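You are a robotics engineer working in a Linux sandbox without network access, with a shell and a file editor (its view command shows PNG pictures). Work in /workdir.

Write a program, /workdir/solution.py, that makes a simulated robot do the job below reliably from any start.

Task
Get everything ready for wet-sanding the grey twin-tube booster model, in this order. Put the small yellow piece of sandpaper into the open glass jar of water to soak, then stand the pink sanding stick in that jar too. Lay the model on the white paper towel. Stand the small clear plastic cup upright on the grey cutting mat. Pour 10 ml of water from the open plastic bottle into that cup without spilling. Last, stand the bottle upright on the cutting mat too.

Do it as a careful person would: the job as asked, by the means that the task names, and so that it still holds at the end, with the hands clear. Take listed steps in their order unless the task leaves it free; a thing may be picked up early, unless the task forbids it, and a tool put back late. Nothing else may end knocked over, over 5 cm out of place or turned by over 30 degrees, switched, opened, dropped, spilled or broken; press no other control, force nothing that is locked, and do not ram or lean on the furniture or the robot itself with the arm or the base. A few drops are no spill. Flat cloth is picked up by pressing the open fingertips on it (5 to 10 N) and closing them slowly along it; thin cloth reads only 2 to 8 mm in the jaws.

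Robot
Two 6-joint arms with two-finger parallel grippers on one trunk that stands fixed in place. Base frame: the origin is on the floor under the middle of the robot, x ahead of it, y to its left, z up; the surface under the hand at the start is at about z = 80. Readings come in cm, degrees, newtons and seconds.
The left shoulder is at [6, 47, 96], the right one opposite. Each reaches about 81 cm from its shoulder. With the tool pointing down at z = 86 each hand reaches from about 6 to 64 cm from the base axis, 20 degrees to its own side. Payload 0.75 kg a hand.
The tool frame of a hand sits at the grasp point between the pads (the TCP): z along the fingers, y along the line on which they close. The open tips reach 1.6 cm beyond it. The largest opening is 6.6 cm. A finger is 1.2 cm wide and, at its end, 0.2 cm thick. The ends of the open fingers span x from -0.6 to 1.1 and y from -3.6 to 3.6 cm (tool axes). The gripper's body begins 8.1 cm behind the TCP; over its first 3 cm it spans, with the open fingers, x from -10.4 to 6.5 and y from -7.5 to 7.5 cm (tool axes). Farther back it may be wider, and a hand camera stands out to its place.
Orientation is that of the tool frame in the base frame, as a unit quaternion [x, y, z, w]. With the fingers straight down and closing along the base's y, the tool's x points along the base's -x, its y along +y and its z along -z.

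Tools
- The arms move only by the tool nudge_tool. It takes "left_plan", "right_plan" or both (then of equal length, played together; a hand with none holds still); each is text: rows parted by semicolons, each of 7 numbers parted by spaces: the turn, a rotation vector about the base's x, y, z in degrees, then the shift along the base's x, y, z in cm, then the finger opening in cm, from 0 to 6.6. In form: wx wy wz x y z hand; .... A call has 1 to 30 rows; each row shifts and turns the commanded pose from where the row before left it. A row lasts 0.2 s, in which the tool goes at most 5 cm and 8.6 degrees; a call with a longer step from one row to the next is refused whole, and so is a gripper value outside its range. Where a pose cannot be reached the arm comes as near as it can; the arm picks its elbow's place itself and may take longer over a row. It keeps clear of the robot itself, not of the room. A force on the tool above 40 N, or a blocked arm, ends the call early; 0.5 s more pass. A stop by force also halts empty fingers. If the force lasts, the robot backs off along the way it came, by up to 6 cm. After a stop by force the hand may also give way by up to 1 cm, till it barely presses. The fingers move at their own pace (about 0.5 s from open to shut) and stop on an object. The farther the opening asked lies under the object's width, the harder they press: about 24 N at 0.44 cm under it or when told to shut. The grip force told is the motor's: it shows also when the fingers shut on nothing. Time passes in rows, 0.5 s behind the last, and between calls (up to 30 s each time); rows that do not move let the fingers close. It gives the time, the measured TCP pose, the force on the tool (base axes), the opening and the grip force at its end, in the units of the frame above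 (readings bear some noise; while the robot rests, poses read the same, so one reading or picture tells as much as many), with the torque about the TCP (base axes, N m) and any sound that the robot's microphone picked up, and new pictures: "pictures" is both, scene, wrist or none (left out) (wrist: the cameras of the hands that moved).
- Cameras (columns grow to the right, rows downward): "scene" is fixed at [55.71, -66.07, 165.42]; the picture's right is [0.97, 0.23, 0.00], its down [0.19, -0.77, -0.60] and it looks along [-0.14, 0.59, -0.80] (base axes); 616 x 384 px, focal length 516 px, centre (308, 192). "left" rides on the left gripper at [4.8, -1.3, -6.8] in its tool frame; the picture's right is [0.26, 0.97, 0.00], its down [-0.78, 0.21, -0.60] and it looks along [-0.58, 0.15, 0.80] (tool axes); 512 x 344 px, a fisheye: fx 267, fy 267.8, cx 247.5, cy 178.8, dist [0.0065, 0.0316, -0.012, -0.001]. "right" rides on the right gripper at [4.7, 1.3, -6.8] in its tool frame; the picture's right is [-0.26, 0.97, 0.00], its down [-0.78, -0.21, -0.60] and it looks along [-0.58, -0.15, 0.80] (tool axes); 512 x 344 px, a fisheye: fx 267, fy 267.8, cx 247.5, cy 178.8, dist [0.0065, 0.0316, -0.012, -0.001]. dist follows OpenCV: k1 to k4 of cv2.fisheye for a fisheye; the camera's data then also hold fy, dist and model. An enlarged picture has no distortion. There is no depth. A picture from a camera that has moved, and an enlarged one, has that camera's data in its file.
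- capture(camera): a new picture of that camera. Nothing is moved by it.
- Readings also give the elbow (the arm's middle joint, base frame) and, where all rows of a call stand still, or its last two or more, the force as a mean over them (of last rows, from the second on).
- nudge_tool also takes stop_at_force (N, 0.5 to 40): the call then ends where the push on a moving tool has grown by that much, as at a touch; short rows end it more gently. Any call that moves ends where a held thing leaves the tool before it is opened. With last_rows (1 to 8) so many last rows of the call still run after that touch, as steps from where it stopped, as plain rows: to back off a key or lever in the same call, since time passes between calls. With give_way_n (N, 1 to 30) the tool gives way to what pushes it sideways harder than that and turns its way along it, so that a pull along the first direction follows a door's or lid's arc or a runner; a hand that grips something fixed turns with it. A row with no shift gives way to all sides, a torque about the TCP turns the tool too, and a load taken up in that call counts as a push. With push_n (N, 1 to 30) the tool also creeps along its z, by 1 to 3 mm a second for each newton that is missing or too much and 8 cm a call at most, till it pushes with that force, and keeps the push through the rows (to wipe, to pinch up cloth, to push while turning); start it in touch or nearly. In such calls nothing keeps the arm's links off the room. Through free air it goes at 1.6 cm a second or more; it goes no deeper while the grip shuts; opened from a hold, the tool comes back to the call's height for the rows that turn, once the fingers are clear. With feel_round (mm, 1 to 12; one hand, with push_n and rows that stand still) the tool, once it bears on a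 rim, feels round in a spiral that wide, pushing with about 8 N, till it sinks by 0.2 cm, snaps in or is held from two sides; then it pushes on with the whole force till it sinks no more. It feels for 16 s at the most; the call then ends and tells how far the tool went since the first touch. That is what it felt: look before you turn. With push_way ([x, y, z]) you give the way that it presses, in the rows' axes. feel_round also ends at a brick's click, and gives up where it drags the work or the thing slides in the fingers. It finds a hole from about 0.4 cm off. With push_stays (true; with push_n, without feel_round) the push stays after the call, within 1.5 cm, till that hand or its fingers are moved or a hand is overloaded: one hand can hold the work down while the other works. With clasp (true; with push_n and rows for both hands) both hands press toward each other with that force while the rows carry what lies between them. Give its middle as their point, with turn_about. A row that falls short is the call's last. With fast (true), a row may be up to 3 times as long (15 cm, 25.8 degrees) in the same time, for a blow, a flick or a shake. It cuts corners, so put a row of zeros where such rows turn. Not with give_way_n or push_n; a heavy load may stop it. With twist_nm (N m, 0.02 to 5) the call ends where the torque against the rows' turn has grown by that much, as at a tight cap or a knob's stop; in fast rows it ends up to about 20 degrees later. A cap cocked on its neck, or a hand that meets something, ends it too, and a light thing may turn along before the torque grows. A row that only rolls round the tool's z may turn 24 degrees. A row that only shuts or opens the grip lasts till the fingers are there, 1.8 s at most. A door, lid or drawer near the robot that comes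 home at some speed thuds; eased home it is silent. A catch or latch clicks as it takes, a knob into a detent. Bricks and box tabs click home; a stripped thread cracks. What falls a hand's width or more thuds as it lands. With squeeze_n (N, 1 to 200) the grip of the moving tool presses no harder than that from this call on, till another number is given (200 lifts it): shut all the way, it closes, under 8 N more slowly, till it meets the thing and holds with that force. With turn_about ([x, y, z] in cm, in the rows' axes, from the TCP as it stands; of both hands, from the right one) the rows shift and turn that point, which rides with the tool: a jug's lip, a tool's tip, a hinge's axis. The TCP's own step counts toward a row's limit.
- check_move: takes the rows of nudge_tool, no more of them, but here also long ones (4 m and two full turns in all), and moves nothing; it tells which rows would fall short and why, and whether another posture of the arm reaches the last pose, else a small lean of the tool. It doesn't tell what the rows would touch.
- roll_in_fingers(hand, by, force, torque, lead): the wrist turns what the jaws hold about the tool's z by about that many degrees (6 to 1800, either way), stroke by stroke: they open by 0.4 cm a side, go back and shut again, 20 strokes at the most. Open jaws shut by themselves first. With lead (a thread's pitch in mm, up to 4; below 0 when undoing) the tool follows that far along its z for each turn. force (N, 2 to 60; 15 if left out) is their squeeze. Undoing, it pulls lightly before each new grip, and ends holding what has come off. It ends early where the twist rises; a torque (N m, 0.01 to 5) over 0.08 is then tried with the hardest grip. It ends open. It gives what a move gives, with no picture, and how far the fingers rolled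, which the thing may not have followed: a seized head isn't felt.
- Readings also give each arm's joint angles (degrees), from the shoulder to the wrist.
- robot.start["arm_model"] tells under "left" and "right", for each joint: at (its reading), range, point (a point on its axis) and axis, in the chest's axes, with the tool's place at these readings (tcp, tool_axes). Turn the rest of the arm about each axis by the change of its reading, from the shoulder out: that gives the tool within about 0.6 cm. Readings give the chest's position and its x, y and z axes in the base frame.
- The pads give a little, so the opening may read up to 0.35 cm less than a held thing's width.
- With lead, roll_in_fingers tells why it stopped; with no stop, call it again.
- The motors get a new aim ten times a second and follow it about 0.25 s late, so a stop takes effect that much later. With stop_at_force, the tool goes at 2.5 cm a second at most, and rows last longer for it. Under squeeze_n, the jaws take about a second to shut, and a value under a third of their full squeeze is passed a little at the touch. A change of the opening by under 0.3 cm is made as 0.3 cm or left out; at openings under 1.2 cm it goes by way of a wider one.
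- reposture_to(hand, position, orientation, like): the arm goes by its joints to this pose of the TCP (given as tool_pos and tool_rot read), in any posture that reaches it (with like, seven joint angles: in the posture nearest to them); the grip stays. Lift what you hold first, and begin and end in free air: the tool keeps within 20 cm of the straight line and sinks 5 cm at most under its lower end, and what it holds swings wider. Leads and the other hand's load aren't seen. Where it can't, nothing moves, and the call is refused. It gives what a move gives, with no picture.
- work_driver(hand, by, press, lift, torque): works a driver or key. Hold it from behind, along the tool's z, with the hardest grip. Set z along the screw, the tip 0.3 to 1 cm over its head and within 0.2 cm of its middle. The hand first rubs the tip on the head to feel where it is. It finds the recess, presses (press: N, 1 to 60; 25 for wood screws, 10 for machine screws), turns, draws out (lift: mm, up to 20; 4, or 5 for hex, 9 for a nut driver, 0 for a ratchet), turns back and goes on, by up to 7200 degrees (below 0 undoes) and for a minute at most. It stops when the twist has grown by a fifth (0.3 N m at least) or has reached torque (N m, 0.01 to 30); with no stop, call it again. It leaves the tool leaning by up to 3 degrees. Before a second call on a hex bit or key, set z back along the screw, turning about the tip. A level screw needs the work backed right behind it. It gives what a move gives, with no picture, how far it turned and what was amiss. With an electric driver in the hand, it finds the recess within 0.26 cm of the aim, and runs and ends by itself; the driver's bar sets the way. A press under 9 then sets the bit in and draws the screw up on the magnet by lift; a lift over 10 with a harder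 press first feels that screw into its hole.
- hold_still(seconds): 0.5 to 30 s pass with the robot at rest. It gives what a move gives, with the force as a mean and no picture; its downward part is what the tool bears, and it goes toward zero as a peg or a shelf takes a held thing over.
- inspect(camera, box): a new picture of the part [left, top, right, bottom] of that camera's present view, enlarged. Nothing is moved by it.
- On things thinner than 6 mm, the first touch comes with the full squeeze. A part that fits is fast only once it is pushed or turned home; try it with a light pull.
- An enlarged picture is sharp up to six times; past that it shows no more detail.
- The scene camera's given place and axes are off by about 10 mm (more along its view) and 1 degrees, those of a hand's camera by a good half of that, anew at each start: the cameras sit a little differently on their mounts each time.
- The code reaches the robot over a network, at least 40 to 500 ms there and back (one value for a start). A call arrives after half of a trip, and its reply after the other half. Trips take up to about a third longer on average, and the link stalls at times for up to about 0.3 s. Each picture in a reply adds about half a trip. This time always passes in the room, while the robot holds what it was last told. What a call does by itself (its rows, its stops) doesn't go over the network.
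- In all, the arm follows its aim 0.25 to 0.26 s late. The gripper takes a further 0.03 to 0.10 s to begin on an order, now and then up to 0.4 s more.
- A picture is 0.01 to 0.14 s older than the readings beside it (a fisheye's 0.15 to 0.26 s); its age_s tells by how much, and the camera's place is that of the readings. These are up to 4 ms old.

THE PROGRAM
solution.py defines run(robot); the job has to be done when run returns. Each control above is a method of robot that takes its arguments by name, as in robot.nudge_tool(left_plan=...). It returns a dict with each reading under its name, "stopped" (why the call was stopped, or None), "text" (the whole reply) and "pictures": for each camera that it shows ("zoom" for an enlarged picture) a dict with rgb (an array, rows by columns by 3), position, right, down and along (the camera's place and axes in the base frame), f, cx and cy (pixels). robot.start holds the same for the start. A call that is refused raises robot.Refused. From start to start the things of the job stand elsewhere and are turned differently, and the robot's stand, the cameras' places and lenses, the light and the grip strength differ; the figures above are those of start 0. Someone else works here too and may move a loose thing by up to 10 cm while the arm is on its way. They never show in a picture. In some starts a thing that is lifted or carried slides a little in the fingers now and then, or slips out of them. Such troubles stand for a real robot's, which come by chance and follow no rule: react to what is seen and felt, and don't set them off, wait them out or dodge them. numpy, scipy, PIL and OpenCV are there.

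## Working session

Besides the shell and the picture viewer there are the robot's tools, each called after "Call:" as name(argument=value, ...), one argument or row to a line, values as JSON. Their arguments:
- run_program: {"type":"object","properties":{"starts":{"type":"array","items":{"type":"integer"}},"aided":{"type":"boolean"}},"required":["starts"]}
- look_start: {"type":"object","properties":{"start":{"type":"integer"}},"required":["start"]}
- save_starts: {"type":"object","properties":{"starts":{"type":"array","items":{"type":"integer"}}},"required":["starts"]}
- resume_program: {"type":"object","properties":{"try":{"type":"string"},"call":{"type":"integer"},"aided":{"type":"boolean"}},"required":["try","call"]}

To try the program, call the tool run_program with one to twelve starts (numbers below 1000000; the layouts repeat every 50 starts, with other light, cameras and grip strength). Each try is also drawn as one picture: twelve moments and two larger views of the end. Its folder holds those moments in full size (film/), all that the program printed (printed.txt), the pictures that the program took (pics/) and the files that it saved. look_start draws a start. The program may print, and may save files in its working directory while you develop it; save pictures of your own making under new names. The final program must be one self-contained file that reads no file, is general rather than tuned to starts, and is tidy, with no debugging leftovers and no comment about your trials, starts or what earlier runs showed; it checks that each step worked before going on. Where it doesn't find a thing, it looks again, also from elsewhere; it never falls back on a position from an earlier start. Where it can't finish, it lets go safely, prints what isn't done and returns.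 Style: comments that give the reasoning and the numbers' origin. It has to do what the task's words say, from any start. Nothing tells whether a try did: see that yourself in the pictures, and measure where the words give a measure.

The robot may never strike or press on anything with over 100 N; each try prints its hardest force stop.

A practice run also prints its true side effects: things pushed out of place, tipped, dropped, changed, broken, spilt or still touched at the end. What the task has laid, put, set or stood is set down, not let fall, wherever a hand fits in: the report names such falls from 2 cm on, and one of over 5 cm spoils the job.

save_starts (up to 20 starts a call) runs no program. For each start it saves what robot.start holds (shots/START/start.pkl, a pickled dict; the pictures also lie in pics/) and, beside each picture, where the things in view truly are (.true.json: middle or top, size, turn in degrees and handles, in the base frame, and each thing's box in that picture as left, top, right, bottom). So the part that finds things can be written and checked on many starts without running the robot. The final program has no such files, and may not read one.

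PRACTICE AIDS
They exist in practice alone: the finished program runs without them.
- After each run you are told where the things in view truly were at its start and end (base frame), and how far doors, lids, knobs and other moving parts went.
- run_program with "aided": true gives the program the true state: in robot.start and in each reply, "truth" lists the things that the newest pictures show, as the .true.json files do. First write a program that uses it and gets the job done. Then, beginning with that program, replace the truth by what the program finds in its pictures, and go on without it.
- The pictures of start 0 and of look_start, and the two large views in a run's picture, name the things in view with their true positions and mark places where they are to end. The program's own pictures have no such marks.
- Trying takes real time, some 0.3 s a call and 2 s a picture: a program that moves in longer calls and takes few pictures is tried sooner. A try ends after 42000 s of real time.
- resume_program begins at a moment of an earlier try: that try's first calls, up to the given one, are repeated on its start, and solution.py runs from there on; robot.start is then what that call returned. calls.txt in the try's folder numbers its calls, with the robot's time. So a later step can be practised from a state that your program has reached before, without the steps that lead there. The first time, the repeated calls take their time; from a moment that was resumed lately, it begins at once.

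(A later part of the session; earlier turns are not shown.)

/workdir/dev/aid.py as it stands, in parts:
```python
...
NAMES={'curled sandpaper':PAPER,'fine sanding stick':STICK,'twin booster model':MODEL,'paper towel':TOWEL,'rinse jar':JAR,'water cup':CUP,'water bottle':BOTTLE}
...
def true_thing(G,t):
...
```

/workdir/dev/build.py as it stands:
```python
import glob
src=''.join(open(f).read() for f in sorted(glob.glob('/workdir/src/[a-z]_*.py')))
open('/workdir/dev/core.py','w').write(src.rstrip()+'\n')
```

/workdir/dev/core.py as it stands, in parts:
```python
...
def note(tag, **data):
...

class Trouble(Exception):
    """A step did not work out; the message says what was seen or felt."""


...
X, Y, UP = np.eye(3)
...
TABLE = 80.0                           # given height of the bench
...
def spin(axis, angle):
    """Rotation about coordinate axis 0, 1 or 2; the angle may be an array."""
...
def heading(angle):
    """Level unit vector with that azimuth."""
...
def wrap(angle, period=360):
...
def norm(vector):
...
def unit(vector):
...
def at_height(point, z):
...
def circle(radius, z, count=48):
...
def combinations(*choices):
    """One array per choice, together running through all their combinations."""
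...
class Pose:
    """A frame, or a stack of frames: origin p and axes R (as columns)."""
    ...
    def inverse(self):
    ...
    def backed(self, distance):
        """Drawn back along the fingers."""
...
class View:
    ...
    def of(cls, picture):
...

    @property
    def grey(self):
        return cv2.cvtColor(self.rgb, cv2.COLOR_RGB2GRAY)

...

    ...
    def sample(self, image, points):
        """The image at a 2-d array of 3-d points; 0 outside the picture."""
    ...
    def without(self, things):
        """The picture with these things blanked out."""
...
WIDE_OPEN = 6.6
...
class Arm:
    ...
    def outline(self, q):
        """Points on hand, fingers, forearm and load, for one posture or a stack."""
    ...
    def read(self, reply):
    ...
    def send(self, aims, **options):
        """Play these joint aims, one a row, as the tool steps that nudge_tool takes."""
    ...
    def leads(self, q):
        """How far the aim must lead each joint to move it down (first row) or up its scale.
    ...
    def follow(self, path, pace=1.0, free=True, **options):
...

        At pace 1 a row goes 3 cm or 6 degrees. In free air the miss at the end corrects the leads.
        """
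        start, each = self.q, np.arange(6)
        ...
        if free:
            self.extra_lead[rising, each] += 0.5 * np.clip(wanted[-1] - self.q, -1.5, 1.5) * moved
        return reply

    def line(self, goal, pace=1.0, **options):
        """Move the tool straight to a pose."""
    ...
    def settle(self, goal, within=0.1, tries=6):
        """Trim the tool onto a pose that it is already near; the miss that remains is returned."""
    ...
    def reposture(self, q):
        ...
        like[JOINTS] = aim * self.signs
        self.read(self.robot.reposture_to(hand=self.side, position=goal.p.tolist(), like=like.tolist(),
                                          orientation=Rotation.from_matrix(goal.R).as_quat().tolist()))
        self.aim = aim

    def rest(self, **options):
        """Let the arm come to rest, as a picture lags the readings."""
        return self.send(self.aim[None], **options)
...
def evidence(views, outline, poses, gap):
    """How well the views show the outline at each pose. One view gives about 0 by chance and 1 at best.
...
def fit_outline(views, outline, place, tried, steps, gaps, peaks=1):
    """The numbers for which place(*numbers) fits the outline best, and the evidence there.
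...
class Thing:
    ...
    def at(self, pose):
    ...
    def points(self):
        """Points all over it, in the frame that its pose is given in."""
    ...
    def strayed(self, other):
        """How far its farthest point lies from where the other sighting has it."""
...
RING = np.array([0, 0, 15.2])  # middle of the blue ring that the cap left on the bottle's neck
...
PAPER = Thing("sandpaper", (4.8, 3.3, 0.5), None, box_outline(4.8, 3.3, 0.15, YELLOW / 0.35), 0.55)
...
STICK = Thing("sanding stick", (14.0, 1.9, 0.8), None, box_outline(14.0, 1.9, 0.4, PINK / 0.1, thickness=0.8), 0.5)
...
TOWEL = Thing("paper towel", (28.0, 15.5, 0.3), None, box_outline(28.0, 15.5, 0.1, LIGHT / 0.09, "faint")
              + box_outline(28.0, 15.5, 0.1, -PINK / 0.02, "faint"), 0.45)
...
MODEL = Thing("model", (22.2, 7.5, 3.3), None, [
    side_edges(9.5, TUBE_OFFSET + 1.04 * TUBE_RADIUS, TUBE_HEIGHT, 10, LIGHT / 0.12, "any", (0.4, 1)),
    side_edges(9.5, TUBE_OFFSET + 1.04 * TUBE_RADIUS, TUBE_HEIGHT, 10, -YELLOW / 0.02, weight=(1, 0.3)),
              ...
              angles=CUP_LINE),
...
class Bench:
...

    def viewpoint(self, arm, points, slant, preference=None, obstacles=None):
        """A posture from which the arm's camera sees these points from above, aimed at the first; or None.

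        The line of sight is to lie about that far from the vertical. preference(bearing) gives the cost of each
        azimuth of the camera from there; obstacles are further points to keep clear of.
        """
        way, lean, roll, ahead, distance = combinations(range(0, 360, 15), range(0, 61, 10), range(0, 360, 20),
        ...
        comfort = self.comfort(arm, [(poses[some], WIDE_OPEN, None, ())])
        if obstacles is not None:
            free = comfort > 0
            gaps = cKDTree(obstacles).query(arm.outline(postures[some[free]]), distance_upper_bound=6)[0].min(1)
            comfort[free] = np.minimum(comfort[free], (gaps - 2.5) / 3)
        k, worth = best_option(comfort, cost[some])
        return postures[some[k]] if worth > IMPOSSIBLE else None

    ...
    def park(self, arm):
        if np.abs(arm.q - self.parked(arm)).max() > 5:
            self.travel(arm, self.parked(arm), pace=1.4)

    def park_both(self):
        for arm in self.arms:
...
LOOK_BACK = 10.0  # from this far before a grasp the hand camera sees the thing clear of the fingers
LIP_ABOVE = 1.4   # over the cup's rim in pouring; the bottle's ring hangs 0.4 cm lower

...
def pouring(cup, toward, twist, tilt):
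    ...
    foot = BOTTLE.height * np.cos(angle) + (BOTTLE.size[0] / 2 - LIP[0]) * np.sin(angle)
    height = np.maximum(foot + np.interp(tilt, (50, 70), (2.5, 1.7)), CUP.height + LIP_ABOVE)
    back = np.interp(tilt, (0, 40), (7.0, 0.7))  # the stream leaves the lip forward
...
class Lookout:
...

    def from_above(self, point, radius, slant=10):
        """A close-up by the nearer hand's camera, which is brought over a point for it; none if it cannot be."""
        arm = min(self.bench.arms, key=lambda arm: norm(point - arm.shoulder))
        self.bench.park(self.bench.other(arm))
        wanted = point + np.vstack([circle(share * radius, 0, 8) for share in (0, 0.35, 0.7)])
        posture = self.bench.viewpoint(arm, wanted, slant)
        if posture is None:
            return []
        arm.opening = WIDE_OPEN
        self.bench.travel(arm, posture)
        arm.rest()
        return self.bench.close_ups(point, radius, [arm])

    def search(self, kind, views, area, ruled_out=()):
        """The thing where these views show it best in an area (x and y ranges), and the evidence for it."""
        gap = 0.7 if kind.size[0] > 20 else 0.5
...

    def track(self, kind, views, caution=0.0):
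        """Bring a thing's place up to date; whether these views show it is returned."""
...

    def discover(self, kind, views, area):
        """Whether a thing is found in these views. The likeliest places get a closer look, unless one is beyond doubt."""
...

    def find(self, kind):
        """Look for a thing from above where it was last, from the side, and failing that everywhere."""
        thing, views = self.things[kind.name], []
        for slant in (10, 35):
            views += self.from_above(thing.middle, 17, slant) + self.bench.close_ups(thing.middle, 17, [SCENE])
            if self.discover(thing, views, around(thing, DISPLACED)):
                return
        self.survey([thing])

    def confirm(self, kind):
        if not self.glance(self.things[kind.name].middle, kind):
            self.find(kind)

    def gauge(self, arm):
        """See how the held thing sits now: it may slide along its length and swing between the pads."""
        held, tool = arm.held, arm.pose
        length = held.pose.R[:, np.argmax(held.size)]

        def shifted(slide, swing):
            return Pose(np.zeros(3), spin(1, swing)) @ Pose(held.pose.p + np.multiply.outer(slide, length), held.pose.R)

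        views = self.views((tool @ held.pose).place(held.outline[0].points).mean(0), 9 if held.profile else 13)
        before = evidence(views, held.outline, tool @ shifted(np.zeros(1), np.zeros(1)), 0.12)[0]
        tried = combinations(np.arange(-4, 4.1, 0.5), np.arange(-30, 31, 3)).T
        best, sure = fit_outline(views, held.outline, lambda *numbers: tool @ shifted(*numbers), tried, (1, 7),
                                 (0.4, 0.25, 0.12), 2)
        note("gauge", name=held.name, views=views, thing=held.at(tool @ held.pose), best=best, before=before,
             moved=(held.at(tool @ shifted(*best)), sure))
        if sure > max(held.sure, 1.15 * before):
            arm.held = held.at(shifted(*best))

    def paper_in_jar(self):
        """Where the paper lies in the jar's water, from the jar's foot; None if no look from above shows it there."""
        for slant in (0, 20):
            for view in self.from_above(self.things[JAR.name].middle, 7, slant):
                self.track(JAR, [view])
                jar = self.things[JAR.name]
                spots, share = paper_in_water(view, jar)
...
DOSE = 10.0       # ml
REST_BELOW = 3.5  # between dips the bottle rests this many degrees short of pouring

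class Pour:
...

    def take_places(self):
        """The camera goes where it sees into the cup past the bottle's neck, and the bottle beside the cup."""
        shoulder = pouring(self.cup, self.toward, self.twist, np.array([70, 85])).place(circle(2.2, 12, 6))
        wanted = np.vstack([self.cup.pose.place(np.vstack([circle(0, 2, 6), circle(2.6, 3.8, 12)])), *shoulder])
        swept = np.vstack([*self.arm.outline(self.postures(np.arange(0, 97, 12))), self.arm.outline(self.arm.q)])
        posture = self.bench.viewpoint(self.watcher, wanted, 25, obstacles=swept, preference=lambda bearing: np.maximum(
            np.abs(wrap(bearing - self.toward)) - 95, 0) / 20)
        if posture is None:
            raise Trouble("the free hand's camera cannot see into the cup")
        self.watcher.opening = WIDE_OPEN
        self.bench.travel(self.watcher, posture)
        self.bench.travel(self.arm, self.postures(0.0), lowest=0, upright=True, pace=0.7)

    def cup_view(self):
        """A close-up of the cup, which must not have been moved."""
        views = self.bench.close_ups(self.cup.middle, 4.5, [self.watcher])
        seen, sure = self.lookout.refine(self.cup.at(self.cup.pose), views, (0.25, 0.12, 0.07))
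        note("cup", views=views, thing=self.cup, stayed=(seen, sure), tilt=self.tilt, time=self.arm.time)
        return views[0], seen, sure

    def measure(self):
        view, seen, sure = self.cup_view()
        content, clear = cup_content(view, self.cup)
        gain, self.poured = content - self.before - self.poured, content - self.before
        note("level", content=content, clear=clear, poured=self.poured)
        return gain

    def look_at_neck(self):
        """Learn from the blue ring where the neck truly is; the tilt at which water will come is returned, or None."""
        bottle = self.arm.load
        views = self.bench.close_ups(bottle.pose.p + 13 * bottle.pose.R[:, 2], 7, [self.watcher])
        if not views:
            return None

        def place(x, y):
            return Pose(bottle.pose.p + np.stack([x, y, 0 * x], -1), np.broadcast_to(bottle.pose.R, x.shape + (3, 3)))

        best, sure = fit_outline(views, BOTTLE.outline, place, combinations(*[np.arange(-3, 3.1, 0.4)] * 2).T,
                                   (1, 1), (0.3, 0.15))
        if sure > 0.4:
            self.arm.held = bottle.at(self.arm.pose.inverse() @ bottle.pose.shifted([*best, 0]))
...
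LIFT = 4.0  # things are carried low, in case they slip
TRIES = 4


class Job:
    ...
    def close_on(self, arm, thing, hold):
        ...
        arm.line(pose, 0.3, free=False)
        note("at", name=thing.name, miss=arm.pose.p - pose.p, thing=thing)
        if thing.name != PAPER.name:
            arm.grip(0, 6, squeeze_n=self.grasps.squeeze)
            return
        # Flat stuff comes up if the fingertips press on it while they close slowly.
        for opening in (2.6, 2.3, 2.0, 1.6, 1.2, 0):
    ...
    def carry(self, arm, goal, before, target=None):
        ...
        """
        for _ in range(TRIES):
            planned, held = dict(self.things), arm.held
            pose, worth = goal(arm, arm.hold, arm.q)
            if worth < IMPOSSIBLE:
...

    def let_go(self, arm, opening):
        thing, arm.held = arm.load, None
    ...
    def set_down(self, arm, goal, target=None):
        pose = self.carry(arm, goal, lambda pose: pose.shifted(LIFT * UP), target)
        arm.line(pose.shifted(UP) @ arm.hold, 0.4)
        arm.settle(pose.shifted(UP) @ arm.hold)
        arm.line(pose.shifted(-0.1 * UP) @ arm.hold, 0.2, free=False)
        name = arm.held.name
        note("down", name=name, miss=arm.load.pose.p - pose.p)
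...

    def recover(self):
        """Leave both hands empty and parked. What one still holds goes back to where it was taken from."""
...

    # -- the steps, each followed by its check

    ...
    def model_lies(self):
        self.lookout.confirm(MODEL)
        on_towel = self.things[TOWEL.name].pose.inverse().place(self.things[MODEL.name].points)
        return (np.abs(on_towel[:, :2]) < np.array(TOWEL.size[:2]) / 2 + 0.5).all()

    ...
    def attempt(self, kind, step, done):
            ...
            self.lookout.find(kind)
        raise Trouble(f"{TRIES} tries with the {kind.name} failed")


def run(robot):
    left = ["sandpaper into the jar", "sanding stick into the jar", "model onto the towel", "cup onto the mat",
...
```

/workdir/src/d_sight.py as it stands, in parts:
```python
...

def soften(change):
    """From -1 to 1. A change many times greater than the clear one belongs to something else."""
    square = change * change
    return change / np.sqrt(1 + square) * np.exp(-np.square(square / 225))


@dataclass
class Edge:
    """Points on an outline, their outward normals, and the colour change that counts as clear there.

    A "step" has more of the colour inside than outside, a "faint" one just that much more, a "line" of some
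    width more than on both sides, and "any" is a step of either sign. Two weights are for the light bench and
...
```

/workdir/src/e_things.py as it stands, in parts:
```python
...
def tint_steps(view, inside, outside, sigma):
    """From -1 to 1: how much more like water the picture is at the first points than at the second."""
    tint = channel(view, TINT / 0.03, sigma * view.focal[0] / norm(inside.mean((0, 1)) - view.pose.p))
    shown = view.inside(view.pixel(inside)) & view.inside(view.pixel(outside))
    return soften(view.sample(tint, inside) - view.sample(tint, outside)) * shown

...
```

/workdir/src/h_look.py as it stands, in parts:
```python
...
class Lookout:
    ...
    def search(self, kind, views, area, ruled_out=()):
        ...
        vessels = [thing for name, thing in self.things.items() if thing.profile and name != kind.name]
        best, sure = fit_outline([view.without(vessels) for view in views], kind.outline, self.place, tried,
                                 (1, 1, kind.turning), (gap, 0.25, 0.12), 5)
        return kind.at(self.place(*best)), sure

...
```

```bash
cd /workdir; python3 - <<'E'
def edit(p,*pairs):
    s=open(p).read()
    for a,b in pairs:
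        assert s.count(a)==1,(p,a,s.count(a))
        s=s.replace(a,b)
    open(p,'w').write(s)
def between(p,a,b,new):
    s=open(p).read(); i=s.index(a); j=s.index(b,i) if b else len(s)
    open(p,'w').write(s[:i]+new+s[j:])

edit('src/c_arm.py',
('''        At pace 1 a row goes 3 cm or 6 degrees. In free air the miss at the end corrects the leads.
''','''        At pace 1 a row goes 3 cm or 6 degrees. In free air the miss at the end corrects the leads, but by
        no more than friction varies: a hand that was held up would wind them up without end.
'''),
('''wanted[-1] - self.q, -1.5, 1.5) * moved
''','''wanted[-1] - self.q, -1.0, 1.0) * moved
            self.extra_lead = np.clip(self.extra_lead, -0.7, 0.7)
'''),
('''        self.read(self.robot.reposture_to(hand=self.side, position=goal.p.tolist(), like=like.tolist(),
                                          orientation=Rotation.from_matrix(goal.R).as_quat().tolist()))
''','''        try:
            self.read(self.robot.reposture_to(hand=self.side, position=goal.p.tolist(), like=like.tolist(),
                                              orientation=Rotation.from_matrix(goal.R).as_quat().tolist()))
        except self.robot.Refused as refusal:
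            raise Trouble(f"the {self.side} arm cannot change its posture: {refusal}") from refusal
'''))

edit('src/e_things.py',
('''    @property
    def turning(self):''','''    def sight(self, view):
        """The direction in which a camera sees its outline."""
        return unit(self.pose.place(self.outline[0].points).mean(0) - view.pose.p)

    @property
    def turning(self):'''))

edit('src/f_bench.py',
('preference=None, obstacles=None):','preference=None, sweep=()):'),
('''        azimuth of the camera from there; obstacles are further points to keep clear of.
''','''        azimuth of the camera from there. It keeps clear of the other arm, also in the postures of its sweep.
'''),
('''        if obstacles is not None:
            free = comfort > 0
            gaps = cKDTree(obstacles).query(arm.outline(postures[some[free]]), distance_upper_bound=6)[0].min(1)
            comfort[free] = np.minimum(comfort[free], (gaps - 2.5) / 3)
''','''        other, free = self.other(arm), comfort > 0
        obstacles = cKDTree(np.vstack(other.outline(np.array([other.q, *sweep]))))
        gaps = obstacles.query(arm.outline(postures[some[free]]), distance_upper_bound=6)[0].min(1)
        comfort[free] = np.minimum(comfort[free], (gaps - 2.5) / 3)
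'''),
('''            self.travel(arm, self.parked(arm), pace=1.4)
''','''            self.travel(arm, self.parked(arm), pace=1.4)
            arm.extra_lead /= 2  # it was learnt in another posture
'''))

edit('src/g_plan.py',
("LIP_ABOVE = 1.4   # over the cup's rim in pouring; the bottle's ring hangs 0.4 cm lower",
 "LIP_ABOVE = 2.0   # over the cup's rim in pouring; the ring hangs 0.4 cm lower, and a dip takes off 0.9 more"),
("np.interp(tilt, (50, 70), (2.5, 1.7))","np.interp(tilt, (0, 20, 50, 70), (4.3, 2.5, 2.5, 1.7))"))

between('src/h_look.py','    def from_above(','    def search(','''    def from_above(self, point, radius, slant=10):
        """A close-up by the nearest free hand's camera, which is brought over a point for it; none if it cannot be."""
        arm = min(self.bench.arms, key=lambda arm: (arm.held is not None, norm(point - arm.shoulder)))
        if not self.bench.other(arm).held:
            self.bench.park(self.bench.other(arm))
        wanted = point + np.vstack([circle(share * radius, 0, 8) for share in (0, 0.35, 0.7)])
        posture = self.bench.viewpoint(arm, wanted, slant)
        if posture is None or self.bench.route(arm, arm.q, posture, HIGH - 3) is None:
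            return []
        arm.opening = WIDE_OPEN
        self.bench.travel(arm, posture)
        arm.rest()
        return self.bench.close_ups(point, radius, [arm])

''')
between('src/h_look.py','    def track(','    def discover(','''    def track(self, kind, views, trim=True):
        """Follow a thing that was moved, or else trim its place; whether these views show it is returned."""
        thing = self.things[kind.name]
        views = [view for view in views if thing.sight(view)[2] < -0.3]  # a grazing look does not tell how far off it is
        stayed, for_stayed = self.refine(thing, views)
        moved, for_moved = self.search(thing, views, around(thing, DISPLACED))
        note("track", name=kind.name, views=views, thing=thing, stayed=(stayed, for_stayed), moved=(moved, for_moved))
        if for_moved > 1.2 * max(thing.sure, for_stayed):
            print(f"the {kind.name} is {norm(moved.pose.p - thing.pose.p):.1f} cm from where it was taken to be")
            self.things[kind.name] = moved
            return True
        if for_stayed > 0.85 * thing.sure:
            self.things[kind.name] = stayed if trim else thing
            return True
        # Half hidden or in glare it shows less, but still more than any other place does.
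        return for_stayed > max(0.55 * thing.sure, 0.9 * for_moved)

    def glance(self, point, kind=None, arm=None):
        """Look round a point from where the cameras are, for the tall things and for this one.

        The camera of the arm that is to handle it moves with the fingers, so it has the last word, except on
        the distance along its line of sight.
        """
        views = self.views(point, 17)
        for tall in (BOTTLE, JAR):
            if tall.name in self.things and tall is not kind:
                self.track(tall, views, trim=False)
        seen = kind is not None and self.track(kind, views)
        if kind and arm:
            thing = self.things[kind.name]
            own = self.bench.close_ups(thing.middle, norm(thing.size) / 2 + 1.5, [arm])
            close, for_close = self.refine(thing, own, (0.25, 0.12, 0.07))
            note("own", name=kind.name, views=own, thing=thing, stayed=(close, for_close))
            if for_close > 0.85 * thing.sure:
                sight = thing.sight(own[0])
                self.things[kind.name] = close.at(close.pose.shifted(
                    (thing.pose.p - close.pose.p) @ sight * at_height(sight, 0)))
                return True
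        return seen

''')
between('src/h_look.py','    def find(','    def paper_in_jar(','''    def find(self, kind):
        """Look for a thing from above where it was last, from the side, and failing that everywhere."""
        thing, views = self.things[kind.name], []
        for slant in (10, 35):
            views += self.from_above(thing.middle, 17, slant) + self.bench.close_ups(thing.middle, 17, [SCENE])
            if self.track(kind, views):
                return
        self.survey([thing])

    def confirm(self, kind):
        self.bench.park_both()
        if not self.glance(self.things[kind.name].middle, kind):
            self.find(kind)

    def gauge(self, arm):
        """See how the held thing sits now: it may slide along its length and swing between the pads.

        The bottle's ring does not tell a swing about the pads from a slip along the fingers. A swing about its
        foot lies halfway between the two.
        """
        held, tool = arm.held, arm.pose
        length, pivot = held.pose.R[:, np.argmax(held.size)], held.pose.p * bool(held.profile)

        def shifted(slide, swing):
            return Pose(pivot, spin(1, swing)) @ Pose(held.pose.p - pivot + np.multiply.outer(slide, length), held.pose.R)

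        views = self.views((tool @ held.pose).place(held.outline[0].points).mean(0), 9 if held.profile else 13)
        before = evidence(views, held.outline, tool @ shifted(np.zeros(1), np.zeros(1)), 0.12)[0]
        tried = combinations(np.arange(-4, 4.1, 0.5), np.arange(-28, 29, 2)).T
        best, sure = fit_outline(views, held.outline, lambda *numbers: tool @ shifted(*numbers), tried, (1, 5),
                                 (0.4, 0.25, 0.12), 2)
        note("gauge", name=held.name, views=views, thing=held.at(tool @ held.pose), best=best, before=before,
             moved=(held.at(tool @ shifted(*best)), sure))
        if sure > max(held.sure, 1.15 * before):
            arm.held = held.at(shifted(*best))

''')

between('src/i_pour.py','    def take_places(',None,'''    def take_places(self):
        """The bottle goes beside the cup, and the camera where it sees into the cup past the bottle's neck."""
        self.bench.travel(self.arm, self.postures(0.0), lowest=0, upright=True, pace=0.7)
        shoulder = pouring(self.cup, self.toward, self.twist, np.array([70, 85])).place(circle(2.2, 12, 6))
        wanted = np.vstack([self.cup.pose.place(np.vstack([circle(0, 2, 6), circle(2.6, 3.8, 12)])), *shoulder])
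        posture = self.bench.viewpoint(
            self.watcher, wanted, 25, lambda bearing: np.maximum(np.abs(wrap(bearing - self.toward)) - 95, 0) / 20,
            self.postures(np.arange(0, 97, 12)))
        if posture is None:
            raise Trouble("the free hand's camera cannot see into the cup")
        self.watcher.opening = WIDE_OPEN
        self.bench.travel(self.watcher, posture)

    def cup_view(self):
        """A close-up of the cup, where it shows in that, and the evidence."""
        views = self.bench.close_ups(self.cup.middle, 4.5, [self.watcher])
        if not views:
            raise Trouble("the cup is out of the camera's view")
        seen, sure = self.lookout.refine(self.cup, views, (0.25, 0.12, 0.07))
        note("cup", views=views, thing=self.cup, stayed=(seen, sure), tilt=self.tilt, time=self.arm.time)
        return views[0], seen, sure

    def measure(self):
        """Read the level; the millilitres gained since the last reading are returned."""
        view, seen, sure = self.cup_view()
        content, clear = cup_content(view, self.cup)
        gain, self.poured = content - self.before - self.poured, content - self.before
        note("level", content=content, clear=clear, poured=self.poured)
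        return gain

    def true_tilt(self):
        return np.degrees(np.arccos(self.arm.load.pose.R[2, 2]))

    def aim_lip(self, tilt):
        """Tilt the bottle till its blue ring shows that the lip is where it should be; the last close-up is returned."""
        for attempt in range(TRIES):
            if attempt or not 0 <= tilt - self.tilt < 2:  # a small step is left to the dip
                self.tilt_to(tilt, 0.5)
            bottle = self.arm.load
            views = self.bench.close_ups(bottle.pose.p + 13 * bottle.pose.R[:, 2], 7, [self.watcher])

            def place(x, y):
                return Pose(bottle.pose.p + np.stack([x, y, 0 * x], -1), np.broadcast_to(bottle.pose.R, x.shape + (3, 3)))

            shift, sure = fit_outline(views, BOTTLE.outline, place, combinations(*[np.arange(-4, 4.1, 0.4)] * 2).T,
                                      (1, 1), (0.3, 0.15))
            if sure > 0.35:
                self.arm.held = bottle.at(self.arm.pose.inverse() @ bottle.pose.shifted([*shift, 0]))
            planned = pouring(self.cup, self.toward, self.twist, self.tilt)
            miss = norm((self.arm.load.pose.place(RING[None]) - planned.place(RING[None]))[0, :2])
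            note("ring", views=views, thing=bottle, moved=(self.arm.load, sure), best=shift, miss=miss, tilt=self.true_tilt())
            if views and (miss < 0.6 or tilt < SAFE_TILT):
                return views[0]
        raise Trouble("the bottle's lip does not stay over the cup")

    def dip(self, tilt, seconds):
        """Dip the bottle to a tilt and back by the hand's roll alone, which has the least friction of all joints."""
        arm = self.arm
        roll = (tilt - self.true_tilt()) / (arm.pose.R[:, 2] @ np.cross(UP, heading(self.toward)))
        aim = arm.aim.copy()
        aim[5] = arm.read_q[5] + roll + arm.leads(arm.q)[int(roll > 0), 5] - arm.extra_lead[int(roll > 0), 5]
        arm.send(arm.aim + np.outer([0.5] + [1] * round(seconds / 0.2) + [0.5, 0, 0], aim - arm.aim))

    def start_flow(self):
        """Go on tilting till a dip of a second brings water. Its tilt and what it brought are returned.

        The waterline in the bottle's shoulder tells how far it is safe to go without trying.
        """
        peak, onsets = SAFE_TILT, []
        while peak < 100:
            view = self.aim_lip(peak - REST_BELOW)
            lack, clear = tilt_to_brim(view, self.arm.load.pose)
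            note("neck", views=[view], moved=(self.arm.load, 1), lack=lack, clear=clear, tilt=self.true_tilt())
            if clear > 0.35:
                onsets.append(self.true_tilt() + lack - 1.5)  # the first drops come about a degree early
            # Water that has not even reached the shoulder does not pour below 72 degrees.
            spare = min(onsets[-2:], default=72) - peak
            if spare > 1:
                peak += min(spare, 0.7 * spare + 0.6, 8)
                continue
            self.dip(peak, 1.0)
            gain = self.measure()
            note("dip", peak=peak, seconds=1.0, gain=gain, poured=self.poured)
            if self.poured > 0.5:
                return peak, gain
            peak += 0.7 if clear > 0.35 else 1.5
        raise Trouble("no water comes from the bottle")

    def run(self, amount):
        held = self.arm.held
        view, self.things[CUP.name], _ = self.cup_view()
        self.before = cup_content(view, self.cup)[0]
        try:
            (peak, gain), seconds = self.start_flow(), 1.0
            while amount - self.poured > 0.5:
                missing, rate = amount - self.poured, max(gain / seconds, 0.01)
                # Each millilitre that has left raises the onset. Half a degree more adds about 1.2 ml a second.
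                faster = np.clip((min(missing, 2) - rate) / 2.4, 0, 0.5)
                peak += gain / millilitres_per_degree(peak) + faster
                if peak > 100:
                    raise Trouble("no more water comes from the bottle")
                seconds = np.clip((0.7 if missing > 3 else 0.95) * missing / (rate + 2.4 * faster), 0.2, 2.4)
                seconds = round(seconds / 0.2) * 0.2
                self.aim_lip(peak - REST_BELOW)
                self.dip(peak, seconds)
                gain = self.measure()
                note("dip", peak=peak, seconds=seconds, gain=gain, poured=self.poured)
        finally:
            self.tilt_to(0, 0.8)
            self.arm.held = held

''')
edit('src/i_pour.py',("REST_BELOW = 3.5 ","SAFE_TILT = 50.0  # even a bottle that is full to its shoulder holds its water up to here\nREST_BELOW = 3.5 "))
edit('src/j_job.py',("TRIES = 4\n",""),
('''        note("at", name=thing.name, miss=arm.pose.p - pose.p, thing=thing)
''','''        note("at", name=thing.name, miss=arm.pose.p - pose.p, thing=thing)
        if norm(arm.pose.p - pose.p) > 0.9:
            arm.line(pose.backed(NEAR), 0.4, free=False)
            raise Trouble(f"the fingers were held up on their way round the {thing.name}")
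'''))
edit('src/a_head.py',('''class Trouble(Exception):''','''TRIES = 4  # how often anything is tried before it is given up


class Trouble(Exception):'''))
between('src/j_job.py','        for _ in range(TRIES):\n            planned, held = dict(self.things), arm.held\n            pose, worth','    def let_go(','''        trusting = target is not JAR  # the hand often hides the towel, and a miss there does no harm
        for _ in range(TRIES):
            planned, held = dict(self.things), arm.held
            pose, worth = goal(arm, arm.hold, arm.q)
            if worth < IMPOSSIBLE:
                raise Trouble(f"the {held.name} cannot be brought to its place as it is held")
            self.bench.travel(arm, before(pose) @ arm.hold, lowest=0, upright=target is not JAR, pace=0.7)
            self.check_hold(arm)
            seen = self.lookout.glance(self.things[target.name].middle if target else pose.p, target, arm)
            if not (seen or trusting):
                # Get out of the way, and let the other cameras look.
                self.bench.travel(arm, self.origin.pose.shifted(LIFT * UP) @ arm.hold, lowest=0, pace=0.7)
                self.lookout.find(target)
                self.bench.park(self.bench.other(arm))
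                trusting = not self.changed(planned)
            elif not self.changed(planned) and arm.held.strayed(held) < 1.5:
                return self.things[target.name].pose @ planned[target.name].pose.inverse() @ pose if target else pose
        raise Trouble(f"the place for the {arm.held.name} keeps changing")

''')
edit('src/j_job.py',('''        arm.line(pose.shifted(UP) @ arm.hold, 0.4)
        arm.settle(pose.shifted(UP) @ arm.hold)
        arm.line(pose.shifted(-0.1 * UP) @ arm.hold, 0.2, free=False)
''','''        arm.line(pose.shifted(2 * UP) @ arm.hold, 0.4)
        arm.line(pose.shifted(-0.2 * UP) @ arm.hold, 0.2, free=False)
'''))
between('src/j_job.py','    def recover(','    # -- the steps','''    def put_back(self, arm):
        """Set the held thing down where it was taken from, or failing that right where it is."""
        try:
            self.set_down(arm, lambda *_: (self.origin.pose, 1))
        except Trouble:
            if arm.held:
                load = arm.load
                drop = load.points[:, 2].min() - self.lookout.floor(*load.pose.p[:2])
                arm.line(arm.pose.shifted(-drop * UP), 0.2, free=False)
                self.let_go(arm, self.grasps.opening)

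    def recover(self):
        """Leave both hands empty and parked."""
        for arm in sorted(self.bench.arms, key=lambda arm: arm.held is not None):
            if arm.held:
                arm.rest()
                if self.holds(arm):
                    self.put_back(arm)
                else:
                    below = arm.load.pose.p
                    self.let_go(arm, self.grasps.opening)
                    self.things[self.origin.name] = self.origin.at(Pose(at_height(below, TABLE), self.origin.pose.R))
            self.bench.park(arm)

''')
edit('src/j_job.py',('''        self.lookout.confirm(MODEL)
''','''        self.lookout.confirm(MODEL)
        self.lookout.glance(self.things[TOWEL.name].middle, TOWEL)
'''))
between('src/j_job.py','def run(robot):',None,'''    def steps(self):
        """For each step: the thing, how it is done, and its check."""
        return [(PAPER, self.soak_paper, self.paper_soaks),
                (STICK, self.stand_stick, self.stick_stands),
                (MODEL, self.lay_model, self.model_lies),
                (CUP, self.stand_cup, partial(self.on_mat, CUP)),
                (BOTTLE, self.pour_and_stand_bottle, lambda: self.on_mat(BOTTLE) and DOSE - self.poured < 1)]

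    def work(self, left):
        """Do the steps that are left, striking each off. What stands loose is checked once more at the end."""
        for step in self.steps()[-len(left):]:
            self.attempt(*step)
            print("done:", left.pop(0))
        left.append("the last check")
        for kind, step, done in self.steps()[2:]:
            if not done():
                self.attempt(kind, step, done)
        left.clear()


def run(robot):
    left = ["sandpaper into the jar", "sanding stick into the jar", "model onto the towel", "cup onto the mat",
            "10 ml into the cup, bottle onto the mat"]
    job = None
    try:
        job = Job(robot)
        job.bench.calibrate()
        job.lookout.survey([BOTTLE, JAR, CUP, MODEL, STICK, PAPER, TOWEL])
        job.work(left)
    except (Trouble, robot.Refused) as trouble:
        print(f"giving up, as {trouble}\\nnot done: " + "; ".join(left))
    try:
        if job:
            job.recover()
    except (Trouble, robot.Refused) as trouble:
        print(f"the hands could not be cleared, as {trouble}")
''')
edit('src/j_job.py',("failed\")\n\n\n    def steps","failed\")\n\n    def steps"))
E
cd dev; python3 build.py; python3 -m pyflakes core.py 2>/dev/null || python3 -c "import core"; python3 w10.py 021_1 5 200; cat > w12.py <<'E'
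from nv import *
import aid,off
for run in '021_1,021_2,021_4,021_5,021_8,021_10,021_11,021_27,020_3'.split(','):
    for n in read(run):
        if n['tag']=='neck':
            l,c=tilt_to_brim(views(n)[0],n['moved'][0].pose); print(run,'%.0f %.2f'%(n['tilt']+l,c),end=' | ')
print()
for s in (0,1,2,4,5,6,8,10,11,17,27,29):
    N=read('021_%d'%s); j=pickle.load(open(sorted(glob.glob(N[0]['dir']+'/state_*.pkl'))[0],'rb')); L=Lookout(j.bench); j.things.clear(); G=aid.gauge(j.bench.mat,off.truth(s))
    n=[n for n in N if n['tag']=='survey'][0]; V=views(n); o='%2d '%s
    for name,k in list(aid.NAMES.items())[::-1]:
        if k in (BOTTLE,JAR,CUP,MODEL):
            f,sure=L.search(k,V,WORK_AREA); t=aid.true_thing(G,off.truth(s)[name]); o+='%s %.2f err %.1f | '%(k.name,sure,norm((f.pose.p-t.pose.p)[:2]))
            if sure>.6 and k is BOTTLE: j.things[k.name]=f
            if k is CUP and 'jar' not in j.things:
                j.things['jar']=aid.true_thing(G,off.truth(s)['rinse jar']); f,sure=L.search(k,V,WORK_AREA); o+='cup %.2f err %.1f | '%(sure,norm((f.pose.p-t.pose.p)[:2]))
    print(o)
E
python3 w12.py
```

```text
021_1 78 0.09 | 021_2 60 0.67 | 021_4 64 0.58 | 021_5 60 0.48 | 021_8 67 0.63 | 021_10 61 0.49 | 021_11 61 0.46 | 021_27 66 0.43 | 020_3 80 0.48 | 
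 0 bottle 0.87 err 0.0 | cup 0.50 err 29.3 | cup 0.50 err 29.3 | jar 0.70 err 0.0 | model 0.71 err 0.2 | 
 1 bottle 0.75 err 0.1 | cup 0.71 err 0.0 | cup 0.71 err 0.0 | jar 0.69 err 0.1 | model 0.71 err 0.2 | 
 2 bottle 0.85 err 0.1 | cup 0.75 err 0.1 | cup 0.75 err 0.1 | jar 0.66 err 0.1 | model 0.75 err 0.1 | 
 4 bottle 0.82 err 0.1 | cup 0.73 err 0.2 | cup 0.73 err 0.2 | jar 0.76 err 0.1 | model 0.57 err 0.4 | 
 5 bottle 0.79 err 0.1 | cup 0.75 err 0.1 | cup 0.75 err 0.1 | jar 0.70 err 0.0 | model 0.72 err 0.1 | 
 6 bottle 0.83 err 0.0 | cup 0.74 err 0.1 | cup 0.74 err 0.1 | jar 0.66 err 0.1 | model 0.69 err 0.2 | 
 8 bottle 0.72 err 0.2 | cup 0.66 err 0.0 | cup 0.66 err 0.0 | jar 0.69 err 0.2 | model 0.72 err 0.2 | 
10 bottle 0.81 err 0.1 | cup 0.76 err 0.0 | cup 0.76 err 0.0 | jar 0.62 err 0.2 | model 0.80 err 0.0 | 
11 bottle 0.83 err 0.1 | cup 0.59 err 0.1 | cup 0.59 err 0.1 | jar 0.69 err 0.1 | model 0.70 err 0.3 | 
17 bottle 0.70 err 0.2 | cup 0.71 err 0.0 | cup 0.71 err 0.0 | jar 0.44 err 0.1 | model 0.66 err 0.2 | 
27 bottle 0.80 err 0.2 | cup 0.31 err 13.4 | cup 0.25 err 43.5 | jar 0.62 err 0.3 | model 0.58 err 2.5 | 
29 bottle 0.73 err 0.0 | cup 0.72 err 0.2 | cup 0.72 err 0.2 | jar 0.69 err 0.1 | model 0.75 err 0.3 | 
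```

```bash
cd /workdir; cat > dev/ed.py <<'E'
def edit(p,*pairs):
    p='/workdir/src/'+p; s=open(p).read()
    for a,b in pairs:
        assert s.count(a)==1,(p,a,s.count(a))
        s=s.replace(a,b)
    open(p,'w').write(s)
def between(p,a,b,new):
    p='/workdir/src/'+p; s=open(p).read(); i=s.index(a); j=s.index(b,i) if b else len(s)
    open(p,'w').write(s[:i]+new+s[j:])
E
cd dev; python3 - <<'E'
from ed import *
between('d_sight.py','def soften(','@dataclass','''def soften(change):
    return change / np.sqrt(1 + change * change)


def without_blue(view):
    """The picture with all that is deep blue blanked out, as the bottle's ring and cap would pass for water."""
    blue = channel(view, -YELLOW, 0)
    return replace(view, rgb=np.where((blue > np.nanmedian(blue) + 0.6)[..., None], np.nan, view.rgb))


''')
edit('e_things.py',('tint = channel(view, TINT / 0.03,','tint = channel(without_blue(view), TINT / 0.03,'),
('return soften(view.sample(tint, inside) - view.sample(tint, outside)) * shown','return np.nan_to_num(soften(view.sample(tint, inside) - view.sample(tint, outside))) * shown'))
edit('h_look.py',('''        best, sure = fit_outline([view.without(vessels) for view in views], kind.outline, self.place, tried,
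                                 (1, 1, kind.turning), (gap, 0.25, 0.12), 5)
''','''        views = [(view if kind.name == BOTTLE.name else without_blue(view)).without(vessels) for view in views]
        best, sure = fit_outline(views, kind.outline, self.place, tried, (1, 1, kind.turning), (gap, 0.25, 0.12), 5)
'''))
E
python3 build.py; sed -i 's/for s in (0,1,2,4,5,6,8,10,11,17,27,29)/for s in (0,4,11,27)/' w12.py; python3 w12.py; grep "name=model" ../runs/021_start27/log.txt | head -5 | cut -c1-170;  python3 nv.py 021_27 "name=='model' and tag=='survey'" 3 500 no
```

```text
021_1 78 0.09 | 021_2 80 0.23 | 021_4 80 0.41 | 021_5 81 0.42 | 021_8 79 0.62 | 021_10 74 0.39 | 021_11 75 0.36 | 021_27 78 0.29 | 020_3 80 0.48 | 
 0 bottle 0.87 err 0.0 | cup 0.34 err 21.6 | cup 0.34 err 21.6 | jar 0.70 err 0.0 | model 0.71 err 0.2 | 
 4 bottle 0.82 err 0.1 | cup 0.74 err 0.2 | cup 0.74 err 0.2 | jar 0.76 err 0.1 | model 0.57 err 0.4 | 
11 bottle 0.83 err 0.1 | cup 0.61 err 0.1 | cup 0.61 err 0.1 | jar 0.69 err 0.1 | model 0.70 err 0.3 | 
27 bottle 0.80 err 0.2 | cup 0.31 err 13.4 | cup 0.28 err 45.8 | jar 0.62 err 0.3 | model 0.58 err 2.5 | 
    # survey name=model moved=[ 58.11 -13.47  80.2 ]55/0.52
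    # closer name=model moved=[ 60.53 -10.    80.2 ]55/0.87
    # step name=model mat=[ 67.47 -14.53  80.17]
    # track name=model thing=[ 60.53 -10.    80.2 ]55 stayed=[ 60.53 -10.07  80.2 ]55/0.85 moved=[ 60.56 -10.04  80.2 ]55/0.85
    # own name=model thing=[ 60.53 -10.07  80.2 ]55 stayed=[ 60.53 -10.19  80.2 ]54/0.69
8
```

View /workdir/dev/m.png

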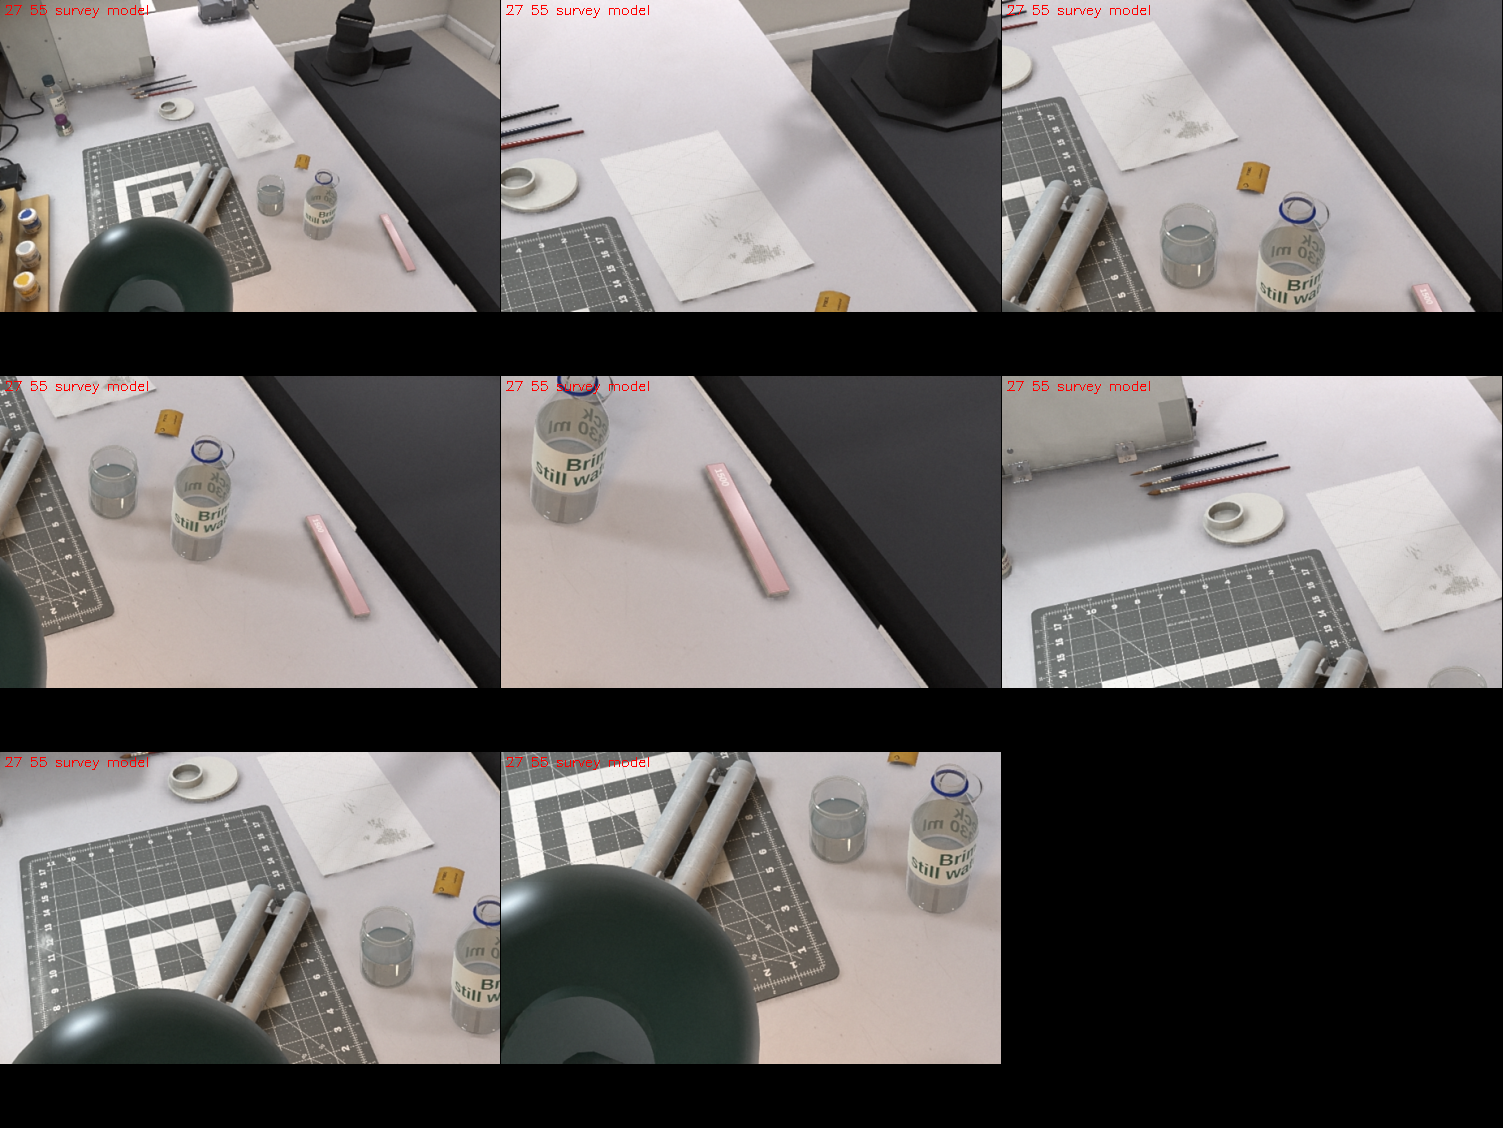

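```bash
cd /workdir; ls; ls dev src; wc -l src/*.py; cat dev/harness.py; cat solution.py
```

```text
dev
pics
runs
shots
solution.py
src
start0
dev:
__pycache__
aid.py
base.py
build.py
carve.py
core.py
cups.pkl
design.py
ed.py
fr.py
fr2.pkl
fr2.py
fr3.py
grip.py
gripviews.pkl
harness.py
kin.py
lay2.py
lay3.py
layouts.py
m.png
m1.png
m2.png
mat.py
matfits.pkl
models.pkl
mont.py
nv.py
off.py
old
ortho.py
p1.py
p2.py
p3.py
plot.py
prof.py
q1.py
q2.py
q3.py
q4.py
q5.py
q6.py
rec.py
sv.py
t1.py
t2.py
t3.py
t3a.txt
t3b.txt
t4.py
t5.py
t6.py
t7.py
u1.py
u10.py
u2.py
u3.py
u4.py
u5.py
u6.py
u7.py
u8.py
u9.py
views.py
w1.py
w10.py
w11.py
w12.py
w2.py
w3.py
w4.py
w5.py
w6.py
w7.py
w8.py
w9.py

src:
a_head.py
b_mat.py
c_arm.py
d_sight.py
e_things.py
f_bench.py
g_plan.py
h_look.py
i_pour.py
j_job.py
   234 src/a_head.py
   122 src/b_mat.py
   259 src/c_arm.py
   139 src/d_sight.py
   165 src/e_things.py
   220 src/f_bench.py
   232 src/g_plan.py
   209 src/h_look.py
   146 src/i_pour.py
   298 src/j_job.py
  2024 total
"""dev only: runs core.run with notes, truth logging and saved states"""
import core, pickle, time, glob, os, traceback, numpy as np, cv2
from core import *
np.set_printoptions(precision=2,suppress=True,linewidth=200)
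class Spy:
    def __init__(s,robot,n=0):
        s._r=robot; s.start=robot.start; s.Refused=robot.Refused; s.n=n; s.T={}; s.pics={}; s.f=open('notes.pkl','wb'); s.t=0; s.log=open('log.txt','w'); s.seen(robot.start); s.t0=time.time()
    def seen(s,r):
        for t in (r.get('truth') or []):
            if 'centre' in t: s.T[t['name']]=t
        s.t=r.get('time',s.t)
        for k,p in (r.get('pictures') or {}).items(): s.pics[key(p['rgb'])]='%03d_%s'%(s.n,k)
    def __getattr__(s,name):
        fn=getattr(s._r,name)
        def call(**kw):
            s.n+=1; t=time.time(); r=fn(**kw); s.seen(r)
            side=[k[:-5] for k in kw if k.endswith('_plan')]; x=''
            if side: k=side[0]; x='%s rows %d pos %s F %s w %.2f'%(k,kw[k+'_plan'].count(';')+1,r[k+'_tool_pos'],r[k+'_force'],r[k+'_gripper_width'])
            extra=[l for l in r.get('text','').split('\n') if 'sound' in l or 'heard' in l]
            print(s.n,'%.1f real %.0f +%.1f'%(s.t,time.time()-s.t0,time.time()-t),name,kw.get('camera',''),x,r.get('stopped') or '',extra or '',file=s.log,flush=True)
            return r
        return call
    def note(s,tag,**kw):
        if 'views' in kw: kw['views']=[replace(v,rgb=s.pics.get(key(v.rgb),v.rgb)) for v in kw['views']]
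        pickle.dump(dict(kw,tag=tag,call=s.n,t=s.t,truth=dict(s.T)),s.f); s.f.flush()
        print('    #',tag,' '.join(f'{k}={short(v)}' for k,v in kw.items() if k not in('views','spots')),file=s.log,flush=True)
def key(rgb): return np.asarray(rgb[::37,::41]).astype(np.uint8).tobytes()
def short(v):
    if isinstance(v,Thing): return str(v.pose.p)+('%.0f'%azimuth(v.pose.R[:,0]) if v.turning else '')
    if isinstance(v,tuple): return '/'.join(short(x) for x in v)
    if isinstance(v,(float,np.floating)): return '%.2f'%v
    return str(v)
def owners(job): return [job.bench,*job.bench.arms]
def save(job,robot):
    for o in owners(job): o.robot=None
    pickle.dump(job,open('state_%03d.pkl'%robot.n,'wb'))
    for o in owners(job): o.robot=robot
def restore(path,robot):
    job=pickle.load(open(path,'rb'))
    for o in owners(job): o.robot=robot
    for n,t in job.things.items():
        for k in KINDS:
            if k.name==n and k.size==t.size: job.things[n]=k.at(t.pose)
    return job
KINDS=(PAPER,FOLDED_PAPER,STICK,TOWEL,MODEL,JAR,CUP,BOTTLE)
def spy(robot,n=0):
    robot=Spy(robot,n); core.note=robot.note
    def p(*a): print(*a); print('  >>',*a,file=robot.log,flush=True)
    core.print=p
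    if not hasattr(Job,'_attempt'): Job._attempt=Job.attempt
    def attempt(job,kind,*a):
        save(job,robot); robot.note('step',name=kind.name,mat=job.bench.mat.p); Job._attempt(job,kind,*a)
    Job.attempt=attempt
    return robot
def dry():
    """everything but the water: tilts only to 45 degrees"""
    def run(self,amount):
        held=self.arm.held
        view,seen,sure=self.cup_view(); self.things[CUP.name]=seen; c=cup_content(view,seen); core.note('level',content=c[0],clear=c[1])
        self.tilt_to(45,.6); self.look_at_neck(); self.tilt_to(0,.8); self.arm.held=held; self.poured=amount
    Pour.run=run
import sys; sys.path.insert(0,'/workdir/dev')
import core, harness
def run(robot):
    harness.dry(); core.run(harness.spy(robot))
```

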